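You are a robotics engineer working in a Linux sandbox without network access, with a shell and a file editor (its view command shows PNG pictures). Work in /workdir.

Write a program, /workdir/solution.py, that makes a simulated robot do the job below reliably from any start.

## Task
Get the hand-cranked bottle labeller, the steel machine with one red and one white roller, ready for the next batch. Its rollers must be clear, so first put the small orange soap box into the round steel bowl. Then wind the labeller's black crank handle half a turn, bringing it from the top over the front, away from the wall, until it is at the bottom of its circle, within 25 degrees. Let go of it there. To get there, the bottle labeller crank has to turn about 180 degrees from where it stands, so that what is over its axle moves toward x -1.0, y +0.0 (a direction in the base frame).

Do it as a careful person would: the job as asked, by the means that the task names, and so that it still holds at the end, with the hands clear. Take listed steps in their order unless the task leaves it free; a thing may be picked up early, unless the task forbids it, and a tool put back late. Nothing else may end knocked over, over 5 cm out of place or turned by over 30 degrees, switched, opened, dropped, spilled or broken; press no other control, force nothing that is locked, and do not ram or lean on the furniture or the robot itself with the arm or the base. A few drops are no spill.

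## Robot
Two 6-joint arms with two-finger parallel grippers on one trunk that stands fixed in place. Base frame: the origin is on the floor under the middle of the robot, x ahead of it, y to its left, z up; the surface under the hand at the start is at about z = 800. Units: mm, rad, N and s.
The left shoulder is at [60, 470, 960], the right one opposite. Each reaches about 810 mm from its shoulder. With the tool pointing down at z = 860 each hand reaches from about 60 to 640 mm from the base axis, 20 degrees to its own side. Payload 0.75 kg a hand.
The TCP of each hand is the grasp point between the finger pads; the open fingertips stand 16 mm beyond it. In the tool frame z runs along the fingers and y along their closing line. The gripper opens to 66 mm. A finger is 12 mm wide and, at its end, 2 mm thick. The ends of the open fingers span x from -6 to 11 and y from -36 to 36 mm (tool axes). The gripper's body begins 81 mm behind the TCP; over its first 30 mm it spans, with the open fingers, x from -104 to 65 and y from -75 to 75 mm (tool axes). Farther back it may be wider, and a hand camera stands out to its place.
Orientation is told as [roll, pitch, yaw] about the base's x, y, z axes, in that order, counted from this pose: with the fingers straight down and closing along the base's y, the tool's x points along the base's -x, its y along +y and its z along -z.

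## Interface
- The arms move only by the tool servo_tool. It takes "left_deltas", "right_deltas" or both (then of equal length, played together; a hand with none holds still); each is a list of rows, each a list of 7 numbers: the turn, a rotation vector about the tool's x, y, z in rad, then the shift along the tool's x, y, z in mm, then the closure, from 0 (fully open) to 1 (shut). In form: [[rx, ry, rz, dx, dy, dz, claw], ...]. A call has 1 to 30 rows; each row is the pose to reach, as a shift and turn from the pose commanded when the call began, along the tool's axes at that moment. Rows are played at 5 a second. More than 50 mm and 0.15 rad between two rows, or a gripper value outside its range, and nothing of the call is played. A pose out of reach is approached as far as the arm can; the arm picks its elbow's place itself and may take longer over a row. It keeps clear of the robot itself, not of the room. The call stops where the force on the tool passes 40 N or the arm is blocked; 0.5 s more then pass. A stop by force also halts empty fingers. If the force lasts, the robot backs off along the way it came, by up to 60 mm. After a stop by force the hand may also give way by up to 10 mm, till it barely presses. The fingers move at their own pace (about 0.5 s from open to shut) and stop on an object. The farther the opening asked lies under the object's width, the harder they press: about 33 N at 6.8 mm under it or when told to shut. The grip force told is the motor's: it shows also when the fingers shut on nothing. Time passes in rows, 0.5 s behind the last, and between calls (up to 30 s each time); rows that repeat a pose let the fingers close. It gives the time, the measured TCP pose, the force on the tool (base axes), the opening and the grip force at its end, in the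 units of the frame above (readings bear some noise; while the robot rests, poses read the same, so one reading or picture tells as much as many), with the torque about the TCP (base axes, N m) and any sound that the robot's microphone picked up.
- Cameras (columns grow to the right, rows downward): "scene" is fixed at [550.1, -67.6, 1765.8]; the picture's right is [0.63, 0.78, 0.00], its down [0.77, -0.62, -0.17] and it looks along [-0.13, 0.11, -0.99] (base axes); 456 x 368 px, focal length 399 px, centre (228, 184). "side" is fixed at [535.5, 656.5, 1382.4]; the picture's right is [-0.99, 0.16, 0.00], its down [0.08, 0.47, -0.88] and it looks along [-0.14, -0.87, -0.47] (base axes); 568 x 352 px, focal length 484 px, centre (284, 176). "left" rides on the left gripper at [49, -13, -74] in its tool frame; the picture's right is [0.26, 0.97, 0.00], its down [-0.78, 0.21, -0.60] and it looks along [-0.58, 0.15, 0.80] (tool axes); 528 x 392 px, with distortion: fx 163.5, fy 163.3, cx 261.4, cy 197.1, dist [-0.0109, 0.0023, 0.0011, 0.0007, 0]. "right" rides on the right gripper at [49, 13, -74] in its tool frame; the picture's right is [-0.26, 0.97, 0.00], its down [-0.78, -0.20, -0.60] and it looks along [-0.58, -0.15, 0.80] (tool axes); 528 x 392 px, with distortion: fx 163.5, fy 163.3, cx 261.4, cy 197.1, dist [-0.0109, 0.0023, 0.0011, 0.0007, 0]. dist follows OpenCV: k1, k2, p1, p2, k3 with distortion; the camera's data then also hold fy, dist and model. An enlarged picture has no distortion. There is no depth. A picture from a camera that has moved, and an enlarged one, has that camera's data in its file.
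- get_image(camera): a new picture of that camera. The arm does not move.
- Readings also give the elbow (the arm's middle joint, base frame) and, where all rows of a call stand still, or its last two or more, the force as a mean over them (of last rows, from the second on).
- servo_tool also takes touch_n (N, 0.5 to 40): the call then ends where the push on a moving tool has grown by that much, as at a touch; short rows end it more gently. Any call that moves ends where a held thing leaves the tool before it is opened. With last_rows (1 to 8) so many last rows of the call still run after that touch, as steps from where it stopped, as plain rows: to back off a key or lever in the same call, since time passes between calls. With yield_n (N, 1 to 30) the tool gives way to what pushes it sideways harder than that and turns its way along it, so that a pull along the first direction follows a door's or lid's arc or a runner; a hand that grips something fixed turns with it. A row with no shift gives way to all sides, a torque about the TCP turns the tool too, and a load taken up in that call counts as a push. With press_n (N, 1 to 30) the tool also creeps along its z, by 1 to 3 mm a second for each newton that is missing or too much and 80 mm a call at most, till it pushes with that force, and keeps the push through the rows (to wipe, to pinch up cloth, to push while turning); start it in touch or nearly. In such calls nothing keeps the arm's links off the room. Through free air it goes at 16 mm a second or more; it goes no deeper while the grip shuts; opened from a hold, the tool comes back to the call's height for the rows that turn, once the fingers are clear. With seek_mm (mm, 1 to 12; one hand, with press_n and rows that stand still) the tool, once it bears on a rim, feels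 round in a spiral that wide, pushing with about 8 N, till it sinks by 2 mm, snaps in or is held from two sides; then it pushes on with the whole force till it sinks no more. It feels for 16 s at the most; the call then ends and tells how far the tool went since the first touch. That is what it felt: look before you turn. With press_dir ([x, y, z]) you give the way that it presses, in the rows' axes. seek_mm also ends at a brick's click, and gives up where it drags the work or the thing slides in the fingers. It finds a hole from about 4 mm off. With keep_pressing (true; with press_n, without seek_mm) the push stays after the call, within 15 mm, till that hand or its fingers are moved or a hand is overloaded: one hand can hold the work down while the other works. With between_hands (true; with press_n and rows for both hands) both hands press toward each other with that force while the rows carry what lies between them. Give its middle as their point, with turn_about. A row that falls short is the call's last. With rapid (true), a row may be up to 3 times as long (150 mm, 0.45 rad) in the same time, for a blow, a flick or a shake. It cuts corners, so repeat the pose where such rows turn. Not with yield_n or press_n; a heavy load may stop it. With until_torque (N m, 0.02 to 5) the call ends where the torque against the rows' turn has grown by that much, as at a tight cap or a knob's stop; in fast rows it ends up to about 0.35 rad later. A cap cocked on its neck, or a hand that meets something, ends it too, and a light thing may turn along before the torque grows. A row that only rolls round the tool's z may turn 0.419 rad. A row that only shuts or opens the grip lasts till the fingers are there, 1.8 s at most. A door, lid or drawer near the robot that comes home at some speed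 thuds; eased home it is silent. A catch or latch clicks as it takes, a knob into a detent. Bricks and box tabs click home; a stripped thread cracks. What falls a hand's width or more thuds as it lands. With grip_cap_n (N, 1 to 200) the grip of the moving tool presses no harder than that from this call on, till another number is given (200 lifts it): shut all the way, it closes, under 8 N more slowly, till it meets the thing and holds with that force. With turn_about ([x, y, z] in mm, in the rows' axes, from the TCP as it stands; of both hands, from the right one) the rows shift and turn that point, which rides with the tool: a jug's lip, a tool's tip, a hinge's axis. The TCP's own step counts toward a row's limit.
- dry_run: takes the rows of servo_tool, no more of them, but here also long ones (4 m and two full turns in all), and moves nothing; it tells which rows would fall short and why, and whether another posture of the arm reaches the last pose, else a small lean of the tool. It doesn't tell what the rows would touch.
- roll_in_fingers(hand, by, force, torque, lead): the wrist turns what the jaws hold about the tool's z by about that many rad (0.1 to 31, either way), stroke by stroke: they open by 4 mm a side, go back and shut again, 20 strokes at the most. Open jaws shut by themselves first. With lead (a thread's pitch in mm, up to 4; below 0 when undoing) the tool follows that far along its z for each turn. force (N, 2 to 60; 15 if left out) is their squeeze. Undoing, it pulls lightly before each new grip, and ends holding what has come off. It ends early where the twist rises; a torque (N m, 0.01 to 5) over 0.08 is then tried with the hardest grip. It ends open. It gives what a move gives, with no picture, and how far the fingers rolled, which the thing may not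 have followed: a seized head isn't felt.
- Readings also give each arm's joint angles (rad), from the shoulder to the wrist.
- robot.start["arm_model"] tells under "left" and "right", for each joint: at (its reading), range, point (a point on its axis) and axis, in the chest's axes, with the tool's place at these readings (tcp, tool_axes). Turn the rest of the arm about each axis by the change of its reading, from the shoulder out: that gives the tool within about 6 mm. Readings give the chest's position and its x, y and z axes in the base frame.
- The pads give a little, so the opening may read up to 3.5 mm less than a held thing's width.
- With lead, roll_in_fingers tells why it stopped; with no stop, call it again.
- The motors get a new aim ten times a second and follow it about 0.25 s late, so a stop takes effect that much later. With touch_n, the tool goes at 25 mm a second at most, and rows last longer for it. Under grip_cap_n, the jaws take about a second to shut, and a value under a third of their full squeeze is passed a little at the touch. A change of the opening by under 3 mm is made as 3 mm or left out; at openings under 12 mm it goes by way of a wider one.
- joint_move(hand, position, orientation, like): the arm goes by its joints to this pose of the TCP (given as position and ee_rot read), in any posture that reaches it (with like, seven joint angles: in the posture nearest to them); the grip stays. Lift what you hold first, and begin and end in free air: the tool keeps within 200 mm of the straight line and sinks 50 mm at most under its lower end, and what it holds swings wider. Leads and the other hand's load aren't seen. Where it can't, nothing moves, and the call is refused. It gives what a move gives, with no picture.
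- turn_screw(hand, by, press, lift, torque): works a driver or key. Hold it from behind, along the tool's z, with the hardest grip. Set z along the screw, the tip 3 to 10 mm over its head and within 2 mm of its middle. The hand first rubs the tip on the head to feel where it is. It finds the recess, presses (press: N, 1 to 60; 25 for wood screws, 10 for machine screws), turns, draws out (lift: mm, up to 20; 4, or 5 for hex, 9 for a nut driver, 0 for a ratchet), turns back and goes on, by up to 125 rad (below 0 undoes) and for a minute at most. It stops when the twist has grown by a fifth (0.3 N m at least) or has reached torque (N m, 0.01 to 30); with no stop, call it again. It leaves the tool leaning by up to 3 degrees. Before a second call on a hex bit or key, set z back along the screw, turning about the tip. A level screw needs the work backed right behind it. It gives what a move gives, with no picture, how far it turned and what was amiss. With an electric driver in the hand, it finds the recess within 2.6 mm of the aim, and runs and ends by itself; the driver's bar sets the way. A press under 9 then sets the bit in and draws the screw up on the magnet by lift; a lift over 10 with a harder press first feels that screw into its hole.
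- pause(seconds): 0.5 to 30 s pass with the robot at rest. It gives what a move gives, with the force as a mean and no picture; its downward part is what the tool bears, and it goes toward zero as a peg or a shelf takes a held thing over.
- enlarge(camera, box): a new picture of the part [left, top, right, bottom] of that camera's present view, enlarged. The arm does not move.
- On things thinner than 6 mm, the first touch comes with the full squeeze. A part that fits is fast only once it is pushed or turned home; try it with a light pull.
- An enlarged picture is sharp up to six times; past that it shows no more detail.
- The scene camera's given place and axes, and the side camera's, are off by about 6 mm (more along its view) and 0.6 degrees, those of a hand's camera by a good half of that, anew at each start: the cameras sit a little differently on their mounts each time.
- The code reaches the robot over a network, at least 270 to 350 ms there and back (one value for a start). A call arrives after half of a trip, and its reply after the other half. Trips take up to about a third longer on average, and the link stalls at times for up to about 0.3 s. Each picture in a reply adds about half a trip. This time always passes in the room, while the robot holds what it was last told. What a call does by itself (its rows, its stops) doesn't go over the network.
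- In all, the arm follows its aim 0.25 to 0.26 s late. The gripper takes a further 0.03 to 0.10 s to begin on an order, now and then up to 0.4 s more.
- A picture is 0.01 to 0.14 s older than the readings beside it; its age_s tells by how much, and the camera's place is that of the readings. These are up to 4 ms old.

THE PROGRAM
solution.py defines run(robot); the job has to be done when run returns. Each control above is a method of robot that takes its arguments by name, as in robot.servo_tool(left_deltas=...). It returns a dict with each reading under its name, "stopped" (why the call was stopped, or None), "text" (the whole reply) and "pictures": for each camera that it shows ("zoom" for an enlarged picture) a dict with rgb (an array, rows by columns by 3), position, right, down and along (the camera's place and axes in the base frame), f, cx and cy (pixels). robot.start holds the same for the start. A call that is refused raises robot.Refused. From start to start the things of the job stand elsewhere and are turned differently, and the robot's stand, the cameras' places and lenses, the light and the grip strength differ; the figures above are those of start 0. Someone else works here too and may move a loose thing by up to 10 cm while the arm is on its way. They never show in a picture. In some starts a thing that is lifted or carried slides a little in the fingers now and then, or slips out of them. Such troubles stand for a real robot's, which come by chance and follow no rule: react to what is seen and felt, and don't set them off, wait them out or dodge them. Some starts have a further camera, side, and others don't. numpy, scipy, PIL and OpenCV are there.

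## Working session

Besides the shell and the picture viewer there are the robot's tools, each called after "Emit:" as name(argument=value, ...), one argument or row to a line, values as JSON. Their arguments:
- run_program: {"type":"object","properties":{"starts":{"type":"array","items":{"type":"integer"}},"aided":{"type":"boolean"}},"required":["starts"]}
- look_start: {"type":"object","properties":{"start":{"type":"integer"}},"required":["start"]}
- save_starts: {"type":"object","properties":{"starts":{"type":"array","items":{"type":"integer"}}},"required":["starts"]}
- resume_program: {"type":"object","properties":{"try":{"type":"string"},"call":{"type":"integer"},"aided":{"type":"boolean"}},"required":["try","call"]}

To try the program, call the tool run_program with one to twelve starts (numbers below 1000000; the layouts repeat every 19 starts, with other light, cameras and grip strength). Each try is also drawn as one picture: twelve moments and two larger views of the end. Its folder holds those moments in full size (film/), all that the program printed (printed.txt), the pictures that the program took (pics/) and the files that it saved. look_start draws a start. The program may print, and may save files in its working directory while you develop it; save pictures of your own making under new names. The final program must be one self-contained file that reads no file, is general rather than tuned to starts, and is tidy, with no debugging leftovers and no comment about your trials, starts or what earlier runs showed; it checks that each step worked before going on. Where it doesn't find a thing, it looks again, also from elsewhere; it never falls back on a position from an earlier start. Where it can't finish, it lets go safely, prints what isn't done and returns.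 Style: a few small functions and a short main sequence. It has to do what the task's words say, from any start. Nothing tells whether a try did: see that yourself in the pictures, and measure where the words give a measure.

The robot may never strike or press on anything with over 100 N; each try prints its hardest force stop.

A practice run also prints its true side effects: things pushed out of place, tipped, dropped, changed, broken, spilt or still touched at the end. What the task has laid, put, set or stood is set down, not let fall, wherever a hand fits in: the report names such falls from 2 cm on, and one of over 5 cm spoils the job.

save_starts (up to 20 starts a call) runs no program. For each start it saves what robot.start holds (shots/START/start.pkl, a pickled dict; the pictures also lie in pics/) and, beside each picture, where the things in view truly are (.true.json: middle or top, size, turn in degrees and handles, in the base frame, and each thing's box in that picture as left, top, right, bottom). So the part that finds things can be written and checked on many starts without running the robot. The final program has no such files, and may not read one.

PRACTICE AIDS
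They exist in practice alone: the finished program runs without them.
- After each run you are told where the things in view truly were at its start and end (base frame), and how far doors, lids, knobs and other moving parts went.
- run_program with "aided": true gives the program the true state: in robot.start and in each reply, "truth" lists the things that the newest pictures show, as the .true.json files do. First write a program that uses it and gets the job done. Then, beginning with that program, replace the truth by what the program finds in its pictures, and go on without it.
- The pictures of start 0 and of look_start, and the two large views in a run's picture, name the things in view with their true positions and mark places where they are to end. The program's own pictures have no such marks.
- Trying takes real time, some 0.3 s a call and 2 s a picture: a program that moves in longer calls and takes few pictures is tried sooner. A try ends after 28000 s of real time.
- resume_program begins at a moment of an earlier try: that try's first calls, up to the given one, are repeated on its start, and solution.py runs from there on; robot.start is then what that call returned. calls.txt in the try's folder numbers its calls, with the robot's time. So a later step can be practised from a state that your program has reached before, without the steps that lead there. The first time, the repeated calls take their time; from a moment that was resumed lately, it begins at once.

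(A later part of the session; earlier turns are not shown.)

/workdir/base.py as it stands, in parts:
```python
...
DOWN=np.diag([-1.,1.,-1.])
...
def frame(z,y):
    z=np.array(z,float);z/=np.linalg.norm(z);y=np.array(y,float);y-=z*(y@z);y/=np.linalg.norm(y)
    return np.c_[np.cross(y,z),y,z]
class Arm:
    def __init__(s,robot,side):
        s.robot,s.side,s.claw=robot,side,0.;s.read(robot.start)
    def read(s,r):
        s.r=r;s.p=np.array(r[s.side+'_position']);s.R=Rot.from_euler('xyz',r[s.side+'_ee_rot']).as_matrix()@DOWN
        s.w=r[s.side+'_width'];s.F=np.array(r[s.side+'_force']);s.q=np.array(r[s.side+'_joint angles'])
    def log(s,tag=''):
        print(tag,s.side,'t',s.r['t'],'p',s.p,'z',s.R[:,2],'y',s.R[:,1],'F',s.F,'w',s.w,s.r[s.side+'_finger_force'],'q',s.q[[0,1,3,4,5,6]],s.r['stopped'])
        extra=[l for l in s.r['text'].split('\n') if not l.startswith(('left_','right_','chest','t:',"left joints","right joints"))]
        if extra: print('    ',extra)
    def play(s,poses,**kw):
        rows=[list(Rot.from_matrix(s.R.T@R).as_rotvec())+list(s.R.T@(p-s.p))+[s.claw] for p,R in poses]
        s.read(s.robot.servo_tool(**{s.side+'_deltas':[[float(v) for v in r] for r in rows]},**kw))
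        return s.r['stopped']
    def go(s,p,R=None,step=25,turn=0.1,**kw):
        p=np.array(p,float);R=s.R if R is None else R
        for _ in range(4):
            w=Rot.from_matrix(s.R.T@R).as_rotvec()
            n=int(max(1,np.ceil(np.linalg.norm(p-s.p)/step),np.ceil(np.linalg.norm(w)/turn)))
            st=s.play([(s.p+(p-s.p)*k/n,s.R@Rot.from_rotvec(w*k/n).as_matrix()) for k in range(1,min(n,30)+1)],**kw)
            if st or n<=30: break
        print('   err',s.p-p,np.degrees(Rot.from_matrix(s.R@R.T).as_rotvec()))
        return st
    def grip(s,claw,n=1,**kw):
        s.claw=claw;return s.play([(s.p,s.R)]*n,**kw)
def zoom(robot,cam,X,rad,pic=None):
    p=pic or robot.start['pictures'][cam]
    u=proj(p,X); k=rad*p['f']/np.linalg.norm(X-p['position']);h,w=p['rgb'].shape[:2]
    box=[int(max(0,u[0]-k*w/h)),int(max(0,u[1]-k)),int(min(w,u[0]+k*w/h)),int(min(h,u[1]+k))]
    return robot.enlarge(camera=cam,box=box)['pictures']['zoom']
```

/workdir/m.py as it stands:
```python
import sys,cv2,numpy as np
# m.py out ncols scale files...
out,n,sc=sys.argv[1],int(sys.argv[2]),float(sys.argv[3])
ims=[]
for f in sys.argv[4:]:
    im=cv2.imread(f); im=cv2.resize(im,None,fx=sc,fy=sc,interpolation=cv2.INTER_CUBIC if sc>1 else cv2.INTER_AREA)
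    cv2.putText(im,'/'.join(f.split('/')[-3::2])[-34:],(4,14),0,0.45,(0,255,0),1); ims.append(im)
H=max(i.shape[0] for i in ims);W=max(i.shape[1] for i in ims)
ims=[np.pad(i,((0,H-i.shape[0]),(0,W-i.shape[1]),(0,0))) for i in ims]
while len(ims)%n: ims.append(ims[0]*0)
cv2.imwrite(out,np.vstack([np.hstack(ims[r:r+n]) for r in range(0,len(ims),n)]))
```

```bash
cd /workdir; cut -c1-220 runs/005_start0/printed.txt | head -64; python3 m.py v/a.png 4 0.85 $(ls runs/005_start0/pics/*.png | tail -n +5 | head -16);python3 m.py v/b.png 4 0.85 $(ls runs/005_start0/pics/*.png | tail -n +21)
```

```text
   err [-4.21 -0.5   0.29] [0.23 0.88 0.04]
   err [0.79 0.6  0.59] [-0.22 -0.09  0.07]
pre110 right t 4.3 p [563.6 -79.4 999.1] z [ 0.83 -0.   -0.56] y [-0.  1. -0.] F [-15.8 -15.6  -0.3] w 66.0 0.0 q [ 0.86  0.62  1.15 -0.96  0.87  1.31] None
      [('soap box', [678.0, -80.0, 917.0], 2), ('ash bowl', [411.0, 0.0, 838.0], 0), ('er crank', [698.0, -51.0, 886.0], 0.0)]
   err [ 1.34 -1.4   1.35] [ 0.13 -0.32 -0.04]
   err [ 1.94  0.2  -0.25] [0.35 0.02 0.06]
pre60 right t 7.1 p [606.2 -79.8 970.3] z [ 0.83  0.   -0.56] y [-0.    1.    0.01] F [-17.6 -21.   -2.6] w 66.0 0.0 q [ 0.8   0.76  1.   -0.93  0.83  1.25] None
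      [('soap box', [678.0, -80.0, 917.0], 2), ('ash bowl', [411.0, 0.0, 838.0], 0), ('er crank', [698.0, -51.0, 886.0], 0.0)]
   err [-1.1  2.6  0.1] [-0.06 -0.09  0.02]
   err [ 0.5  0.7 -0.9] [-0.22 -0.09 -0.1 ]
at right t 11.0 p [654.5 -79.3 936.1] z [ 0.83 -0.   -0.56] y [ 0.  1. -0.] F [-1.6 -0.6  2.1] w 66.0 0.0 q [ 0.74  0.98  0.7  -0.85  0.84  1.12] None
      [('soap box', [678.0, -80.0, 917.0], 2), ('ash bowl', [411.0, 0.0, 838.0], 0), ('er crank', [698.0, -51.0, 886.0], 0.0)]
shut right t 14.9 p [655.2 -79.9 934.3] z [ 0.83 -0.   -0.56] y [-0.  1. -0.] F [-16.5 -16.1   0.9] w 32.0 12.3 q [ 0.74  0.98  0.7  -0.85  0.84  1.11] None
      [('soap box', [678.0, -85.0, 917.0], 2), ('ash bowl', [411.0, 0.0, 838.0], 0), ('er crank', [698.0, -51.0, 886.0], -0.0)]
   err [  2.7  -2.2 -29. ] [-1.3   1.67 -0.4 ]
lift right t 17.8 p [641.7 -82.2 948. ] z [ 0.81 -0.02 -0.58] y [ 0.01  1.   -0.02] F [25.7 23.5 -4.6] w 31.8 15.2 q [ 0.75  0.93  0.74 -0.83  0.88  1.09] None
      [('soap box', [664.0, -88.0, 931.0], 2), ('ash bowl', [411.0, 0.0, 838.0], 0), ('er crank', [698.0, -51.0, 886.0], 0.0)]
   err [-0.59 -0.21  3.6 ] [-0.42 -1.06 -0.28]
   err [-3.29  0.69  2.4 ] [ 0.09 -0.07  0.78]
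over right t 24.1 p [410.7   4.7 972.4] z [ 0.32  0.44 -0.84] y [-0.81  0.59  0.  ] F [13.3 19.5  0.7] w 31.5 15.1 q [ 0.93  0.46  1.31  0.01  0.79 -0.01] None
      [('soap box', [418.0, 10.0, 944.0], 28), ('ash bowl', [411.0, 0.0, 838.0], 0), ('er crank', [698.0, -51.0, 886.0], 0.0)]
   err [ 1.31  1.39 24.6 ] [ 1.42 -1.07 -0.08]
low right t 27.9 p [415.3   5.4 914.6] z [ 0.34  0.46 -0.82] y [-0.8  0.6 -0. ] F [2.8 3.2 5.4] w 31.5 15.4 q [ 0.93  0.52  1.43 -0.    0.58  0.  ] None
      [('soap box', [424.0, 11.0, 883.0], 29), ('ash bowl', [411.0, 0.0, 838.0], 0), ('er crank', [698.0, -51.0, 886.0], 0.0)]
   err [ 2.11  2.89 11.7 ] [ 1.32 -1.11 -0.14]
z880 right t 31.1 p [416.1   6.9 891.7] z [ 0.34  0.45 -0.82] y [-0.8  0.6 -0. ] F [-0.9 -1.5 13.2] w 31.5 15.6 q [ 0.93  0.56  1.45 -0.    0.53  0.  ] None
      [('soap box', [424.0, 11.0, 857.0], 31), ('ash bowl', [411.0, 0.0, 838.0], 0), ('er crank', [698.0, -51.0, 886.0], 0.0)]
   err [-0.19  0.39 -2.5 ] [-0.24  0.06 -0.02]
z870 right t 34.0 p [413.8   4.4 867.5] z [ 0.33  0.43 -0.84] y [-0.8  0.6 -0. ] F [-0.9 -0.7 11.2] w 31.5 15.5 q [ 0.93  0.6   1.46 -0.    0.52  0.  ] None
      [('soap box', [427.0, 15.0, 839.0], 1), ('ash bowl', [411.0, 0.0, 838.0], 0), ('er crank', [698.0, -51.0, 886.0], 0.0)]
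   err [0.81 0.79 5.  ] [0.28 0.09 0.08]
z862 right t 36.3 p [414.8   4.8 867. ] z [ 0.32  0.44 -0.84] y [-0.8  0.6  0. ] F [ 0.3  0.  14. ] w 31.5 14.8 q [ 0.93  0.6   1.46  0.01  0.51 -0.01] None
      [('soap box', [428.0, 16.0, 839.0], 1), ('ash bowl', [411.0, 0.0, 838.0], 0), ('er crank', [698.0, -51.0, 886.0], 0.0)]
loose right t 38.3 p [413.2   2.6 853.5] z [ 0.32  0.43 -0.85] y [-0.8  0.6  0. ] F [1.8 2.9 5.7] w 42.5 0.1 q [ 0.93  0.62  1.47  0.01  0.5  -0.01] None
      [('soap box', [428.0, 16.0, 839.0], 0), ('ash bowl', [411.0, 0.0, 838.0], 0), ('er crank', [698.0, -51.0, 886.0], 0.0)]
open right t 39.8 p [412.8   2.1 852.8] z [ 0.32  0.43 -0.85] y [-0.8  0.6  0. ] F [1.6 2.5 4.8] w 59.5 0.1 q [ 0.93  0.62  1.47  0.01  0.5  -0.01] None
      [('soap box', [428.0, 16.0, 839.0], 0), ('ash bowl', [411.0, 0.0, 838.0], 0), ('er crank', [698.0, -51.0, 886.0], 0.0)]
   err [  0.6  -4.8 -27.2] [-2.25  1.68 -0.17]
up right t 42.8 p [393.4 -22.7 935.6] z [ 0.29  0.39 -0.87] y [-0.8  0.6  0. ] F [ 0.5 -0.7 -9.1] w 59.5 0.0 q [0.93 0.42 1.49 0.   0.73 0.  ] None
      [('soap box', [428.0, 16.0, 839.0], 0), ('ash bowl', [411.0, 0.0, 838.0], 0), ('er crank', [698.0, -51.0, 886.0], 0.0)]
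   err [-1.8  0.1  2.2] [ 0.92 -0.17  0.4 ]
   err [-4.29  0.09  0.4 ] [-0.15  0.68 -0.52]
 left t 50.9 p [ 623.9  136.9 1015.4] z [ 0.6  -0.62 -0.51] y [-0.64  0.   -0.77] F [-15.7   6.8   0.2] w 66.0 0.1 q [0.44 0.52 1.31 0.81 0.43 1.09] None
   err [ 4.61 -0.61  7.3 ] [-0.75 -0.44  0.42]
   err [ 1.31  1.29 -2.8 ] [ 0.07 -0.07  0.16]
pre110 left t 53.2 p [629.5 138.1 982.2] z [ 0.61 -0.61 -0.5 ] y [-0.63 -0.   -0.78] F [ 4.3 -0.7  3.8] w 66.0 0.1 q [0.44 0.56 1.35 0.97 0.36 0.92] None
      [('soap box', [428.0, 16.0, 839.0], 0), ('ash bowl', [411.0, 0.0, 838.0], 0), ('er crank', [698.0, -51.0, 886.0], 0.0)]
   err [-2.61  1.51 -4.6 ] [0.36 0.19 0.41]
   err [-0.81 -2.99 -0.4 ] [ 0.1  -0.02 -0.44]
pre60 left t 56.1 p [658.  103.2 959.6] z [ 0.61 -0.62 -0.5 ] y [-0.63  0.01 -0.77] F [-19.1   6.6   2.1] w 66.0 0.1 q [0.47 0.74 1.1  0.81 0.39 1.09] None
      [('soap box', [428.0, 16.0, 839.0], 0), ('ash bowl', [411.0, 0.0, 838.0], 0), ('er crank', [698.0, -51.0, 886.0], 0.0)]
   err [ 2.05  2.65 -0.3 ] [-0.14  0.36 -0.07]
   err [ 0.75 -0.85  0.4 ] [-0.03 -0.01 -0.24]
at left t 59.7 p [696.3  68.6 930.4] z [ 0.61 -0.62 -0.5 ] y [-0.63  0.   -0.77] F [-6.5  4.2  2.6] w 66.0 0.1 q [0.5  1.02 0.67 0.56 0.49 1.38] None
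      [('soap box', [428.0, 16.0, 839.0], 0), ('ash bowl', [411.0, 0.0, 838.0], 0), ('er crank', [698.0, -51.0, 886.0], 0.0)]
shut left t 64.3 p [696.   68.3 927.7] z [ 0.61 -0.61 -0.5 ] y [-0.63  0.   -0.77] F [2.3 0.3 2.5] w 16.5 13.2 q [0.5  1.02 0.67 0.55 0.48 1.39] None
      [('soap box', [428.0, 16.0, 839.0], 0), ('ash bowl', [411.0, 0.0, 838.0], 0), ('er crank', [696.0, -51.0, 886.0], 8.9)]
th30 left t 66.8 p [670.6  69.7 912.5] z [ 0.62 -0.61 -0.5 ] y [-0.63 -0.   -0.77] F [ 24.4 -11.5  -0.2] w 16.0 16.8 q [0.52 0.91 0.94 0.73 0.34 1.2 ] None
      [('soap box', [428.0, 16.0, 839.0], 0), ('ash bowl', [411.0, 0.0, 838.0], 0), ('er crank', [691.0, -51.0, 883.0], 42.6)]
th60 left t 70.2 p [651.9  71.5 891.1] z [ 0.61 -0.61 -0.51] y [-0.64 -0.   -0.77] F [ 5.7 -4.4 -0.2] w 17.0 17.3 q [0.53 0.87 1.09 0.94 0.27 0.99] stopped in row 6 (left hand): the force on the tool passed its limit at 
     ['stops so far: 1, the hardest at 40 N', 'stopped in row 6 (left hand): the force on the tool passed its limit at 40 N (the readings are from after the stop); the commanded pose is now the measured one']
      [('soap box', [428.0, 16.0, 839.0], 0), ('ash bowl', [411.0, 0.0, 838.0], 0), ('er crank', [688.0, -51.0, 878.0], 72.9)]
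open left t 72.4 p [651.5  71.9 890.3] z [ 0.61 -0.6  -0.52] y [-0.65 -0.   -0.76] F [-4.9  2.1  1.8] w 33.0 0.2 q [0.53 0.87 1.09 0.92 0.27 1.01] None
     ['stops so far: 1, the hardest at 40 N']
```

View /workdir/v/a.png

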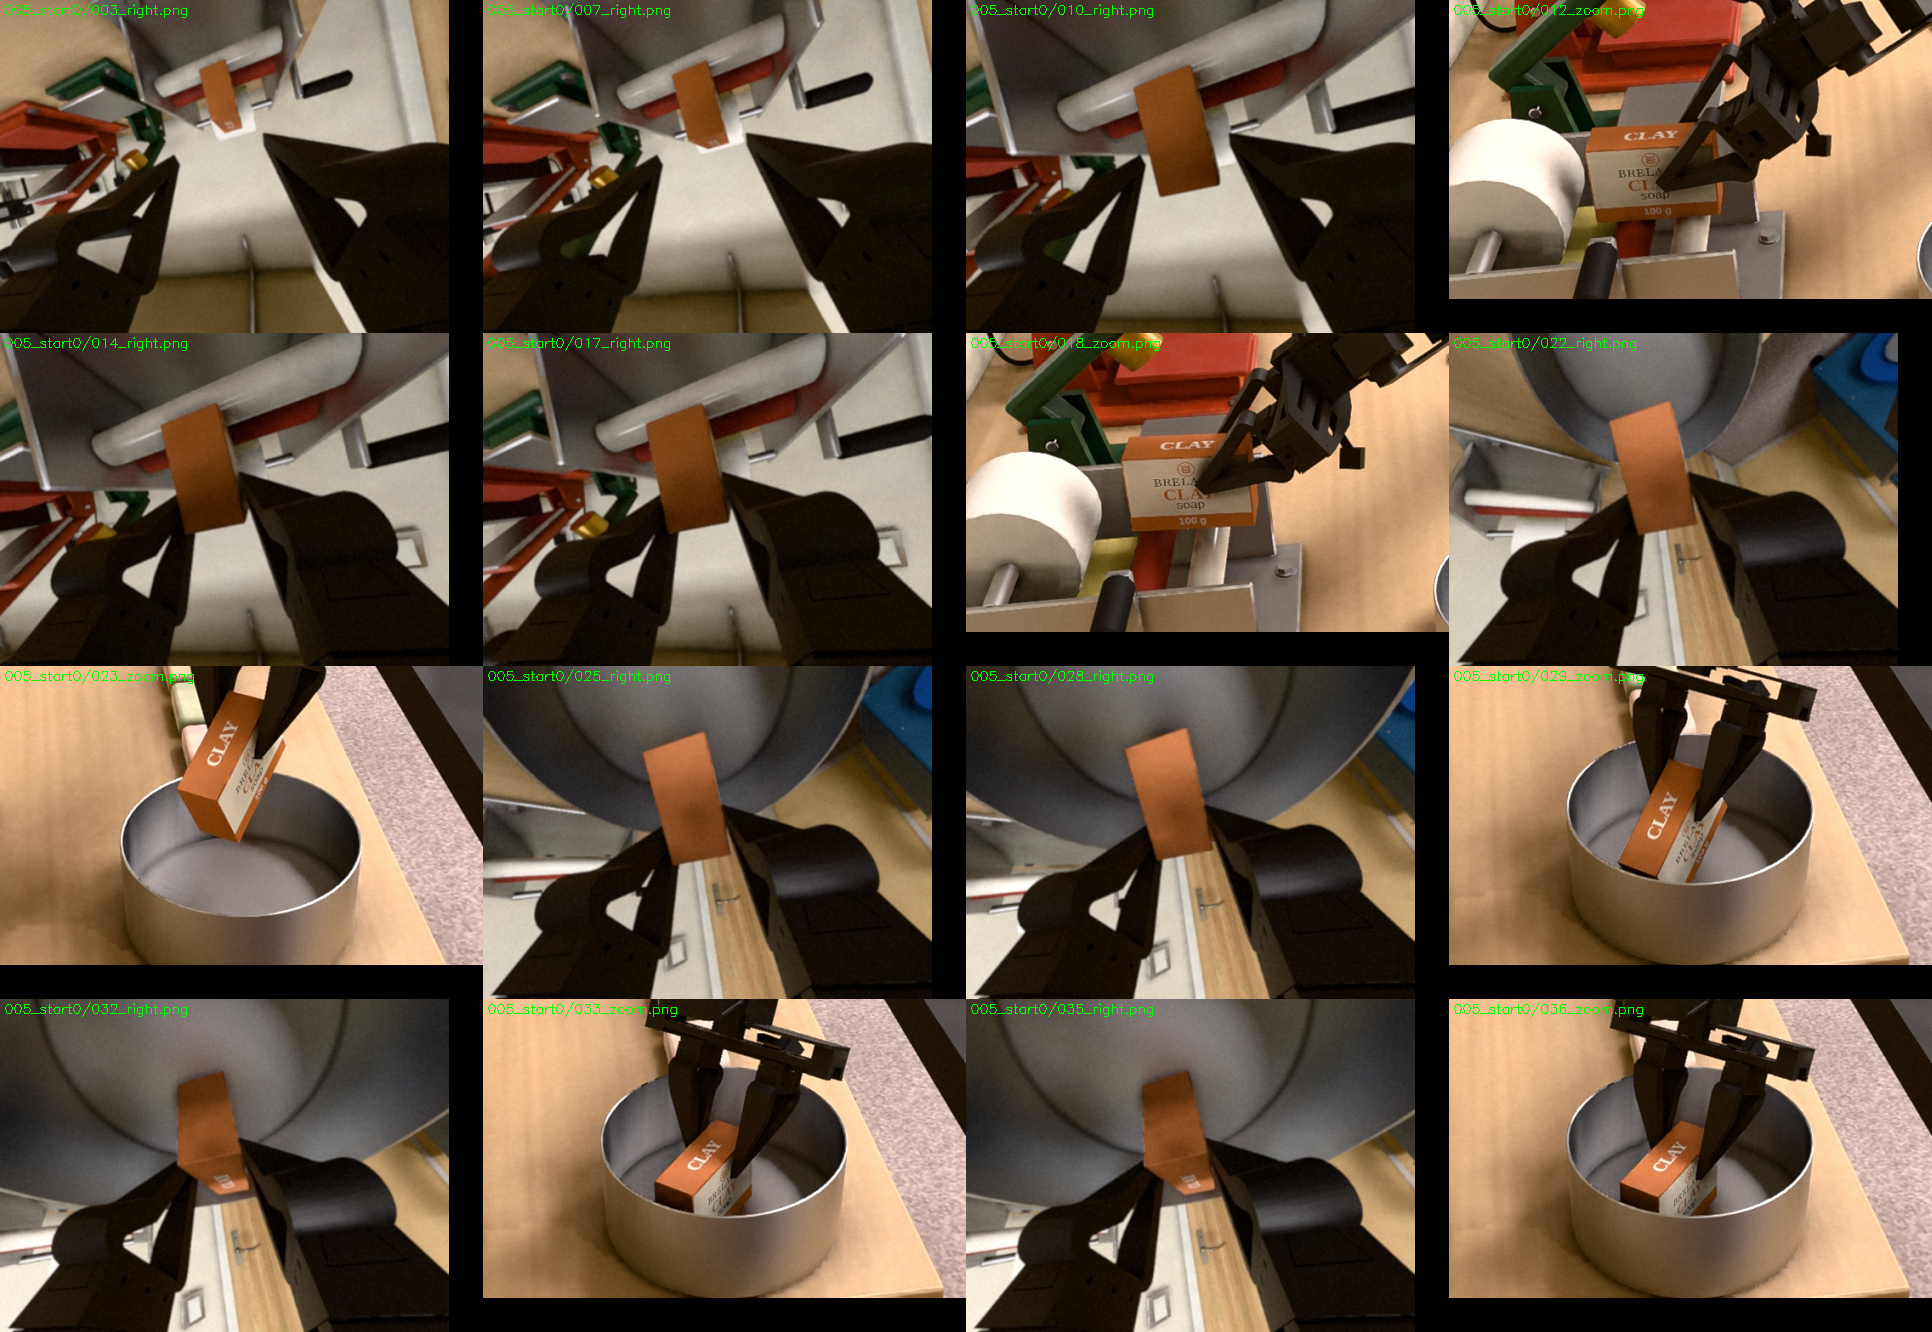

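View /workdir/v/b.png

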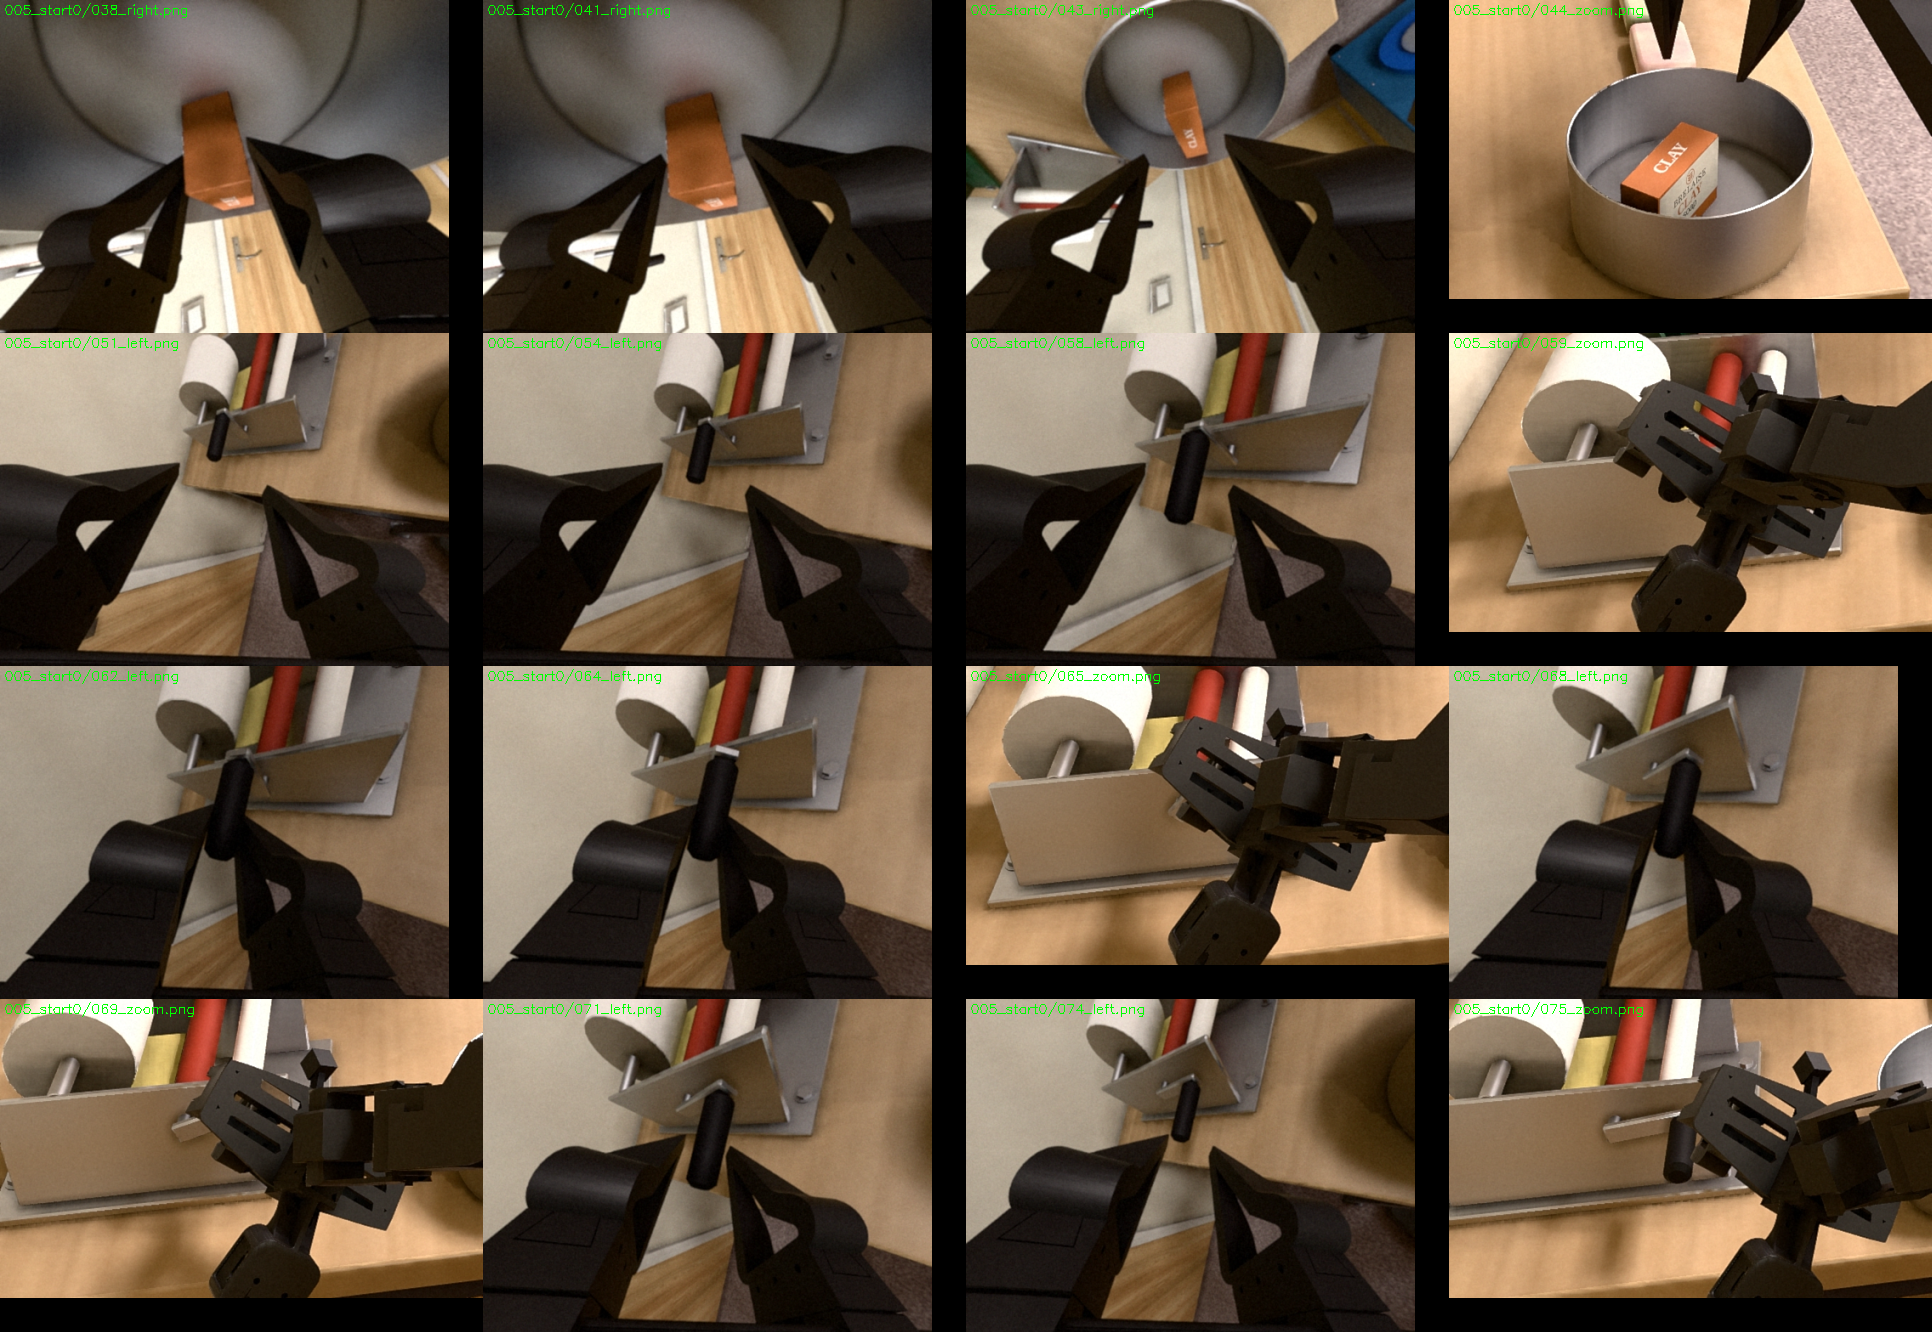

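```bash
cd /workdir; python3 - <<'E'
s=open('base.py').read()
i=s.index('class Arm');j=s.index('def zoom')
new='''LOG=[]
class Arm:
    def __init__(s,robot,side):
        s.robot,s.side,s.claw=robot,side,0.;s.read(robot.start);s.cp,s.cR=s.p.copy(),DOWN.copy()
    def read(s,r):
        s.r=r;s.p=np.array(r[s.side+'_position']);s.R=Rot.from_euler('xyz',r[s.side+'_ee_rot']).as_matrix()@DOWN
        s.w=r[s.side+'_width'];s.F=np.array(r[s.side+'_force']);s.q=np.array(r[s.side+'_joint angles'])
    def log(s,tag=''):
        T={t['name']:t for t in s.r.get('truth',[])}
        print(tag,s.side[0],'t',s.r['t'],'p',s.p,'lag',s.cp-s.p,'F',s.F,'w',s.w,s.r[s.side+'_finger_force'],'q',s.q[[0,1,3,4,5,6]],'box',T.get('picked soap box',{}).get('centre'),T.get('picked soap box',{}).get('tilt'),'crank',T.get('bottle labeller crank',{}).get('now'),s.r['stopped'] or '')
    def play(s,poses,**kw):
        rows=[list(Rot.from_matrix(s.cR.T@R).as_rotvec())+list(s.cR.T@(p-s.cp))+[s.claw] for p,R in poses]
        s.read(s.robot.servo_tool(**{s.side+'_deltas':[[float(v) for v in r] for r in rows]},**kw))
        s.cp,s.cR=(s.p,s.R) if s.r['stopped'] else poses[-1]
        LOG.append((s.side,s.cp,s.cR,{k:v for k,v in s.r.items() if k!='pictures'}))
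        return s.r['stopped']
    def send(s,p,R,step=25,turn=0.1,**kw):
        for _ in range(4):
            w=Rot.from_matrix(s.cR.T@R).as_rotvec()
            n=int(max(1,np.ceil(np.linalg.norm(p-s.cp)/step),np.ceil(np.linalg.norm(w)/turn)))
            st=s.play([(s.cp+(p-s.cp)*k/n,s.cR@Rot.from_rotvec(w*k/n).as_matrix()) for k in range(1,min(n,30)+1)],**kw)
            if st or n<=30: break
        return st
    def go(s,p,R,tol=3,**kw):
        p=np.array(p,float)
        st=s.send(p,R,**kw)
        for _ in range(3):
            if np.linalg.norm(p-s.p)<tol: break
            st=s.send(s.cp+p-s.p,R@s.R.T@s.cR,**kw)
        return st
    def grip(s,claw,n=1,**kw):
        s.claw=claw;return s.play([(s.cp,s.cR)]*n,**kw)
def tilt(t,az=0):
    t,az=np.radians([t,az]);return frame([np.sin(t)*np.cos(az),np.sin(t)*np.sin(az),-np.cos(t)],[-np.sin(az),np.cos(az),0])
'''
open('base.py','w').write(s[:i]+new+s[j:])
E
cat base.py > solution.py; cat >> solution.py <<'E'
def run(robot):
    out=[]
    try: main(robot,out)
    finally: pickle.dump((out,LOG),open('out.pkl','wb'))
def main(robot,out):
    T={t['name']:t for t in robot.start['truth']}
    def upd(r):
        T.update({t['name']:t for t in r['truth']})
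    box=np.array(T['picked soap box']['centre']);bowl=np.array(T['steel wash bowl']['centre']);H=np.array(T['bottle labeller crank']['handles'][0])
    def keep(tag,a,r,cam):
        upd(r);out.append((tag,a.side,a.p,a.R,a.w,r['pictures'][cam],r['truth']));return r['pictures'][cam]
    def snap(a,tag,X=None):
        p=keep(tag,a,robot.get_image(camera=a.side),a.side);a.log(tag)
        if X is not None: out.append((tag+'z',a.side,a.p,a.R,a.w,zoom(robot,a.side,X,80,p),list(T.values())))
    a=Arm(robot,'right' if box[1]<0 else 'left')
    sh=np.array([60,-470 if box[1]<0 else 470])
    out.append(('scenez',a.side,a.p,a.R,a.w,zoom(robot,'scene',box+[10,30,0],130),list(T.values())))
    R=tilt(56);g=box+[-24,0,20]
    a.go(g-80*R[:,2],R);snap(a,'box_pre',box)
    keep('scene1',a,robot.get_image(camera='scene'),'scene')
    box=np.array(T['picked soap box']['centre']);g=box+[-24,0,22]
    a.go(g-35*R[:,2],R);snap(a,'box_near')
    a.go(g,R,step=10);a.log('at')
    a.grip(1,grip_cap_n=25);snap(a,'box_shut')
    a.go(g+[-15,0,30],R,step=10);a.log('lift')
    bowl=np.array(T['steel wash bowl']['centre'])
    d=bowl[:2]-sh;az=np.degrees(np.arctan2(d[1],d[0]));d=np.r_[d/np.linalg.norm(d),0]
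    R=tilt(33,az);p=np.r_[bowl[:2],0]+d*5
    a.go(p+[0,0,965],R,step=15);snap(a,'over')
    keep('scene2',a,robot.get_image(camera='scene'),'scene')
    bowl=np.array(T['steel wash bowl']['centre']);p=np.r_[bowl[:2],0]+d*5
    a.go(p+[0,0,900],R,step=10);a.log('low')
    a.send(a.cp+[0,0,-40],a.cR,step=5);a.log('down')
    a.grip(0.35);a.log('loose');a.grip(0.1)
    a.send(a.cp+[0,0,130]-30*d,a.cR,step=15);snap(a,'up')
    a.send(np.array([330,sh[1]*0.6,1080]),DOWN)
    if a.side!='left': a=Arm(robot,'left')
    a.claw=0
    A,P=np.radians([45,30]);z=np.array([np.cos(P)*np.cos(A),-np.cos(P)*np.sin(A),-np.sin(P)])
    R=frame(z,-np.cross(z,[0,1,0]))
    g=H+[0,8,0]
    a.send(g-110*z+[0,0,30],R);a.log()
    a.go(g-60*z,R);snap(a,'h_pre',H)
    a.go(g,R,step=10);snap(a,'h_at')
    a.grip(1,grip_cap_n=8);a.log('shut');upd(a.r)
    def arc(t): t=np.radians(t);return np.array([-53*np.sin(t),0,53*np.cos(t)])
    t0=T['bottle labeller crank']['now'];t0=(t0+180)%360-180
    C=a.p-arc(t0)
    for t1 in range(20,201,20):
        st=a.play([(C+arc(t),R) for t in np.linspace(t0,t1,6)[1:]]);a.log('th%d'%t1);upd(a.r);t0=t1
        if st: t0=T['bottle labeller crank']['now']
        if t1==100: snap(a,'h_mid')
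        if 172<T['bottle labeller crank']['now']<300: break
    snap(a,'h_end')
    a.grip(0.55);a.log('open')
    a.send(a.cp+[0,45,3],R,step=8);snap(a,'h_off')
    a.send(a.cp-40*z+[0,0,50],R,step=10);snap(a,'h_back',H-[0,0,106])
    a.send(np.array([400,300,1050]),DOWN)
    out.append(('scenez2',a.side,a.p,a.R,a.w,zoom(robot,'scene',box+[10,30,0],130),list(T.values())))
    keep('scene3',a,robot.get_image(camera='scene'),'scene')
E
```

```text
(no output)
```

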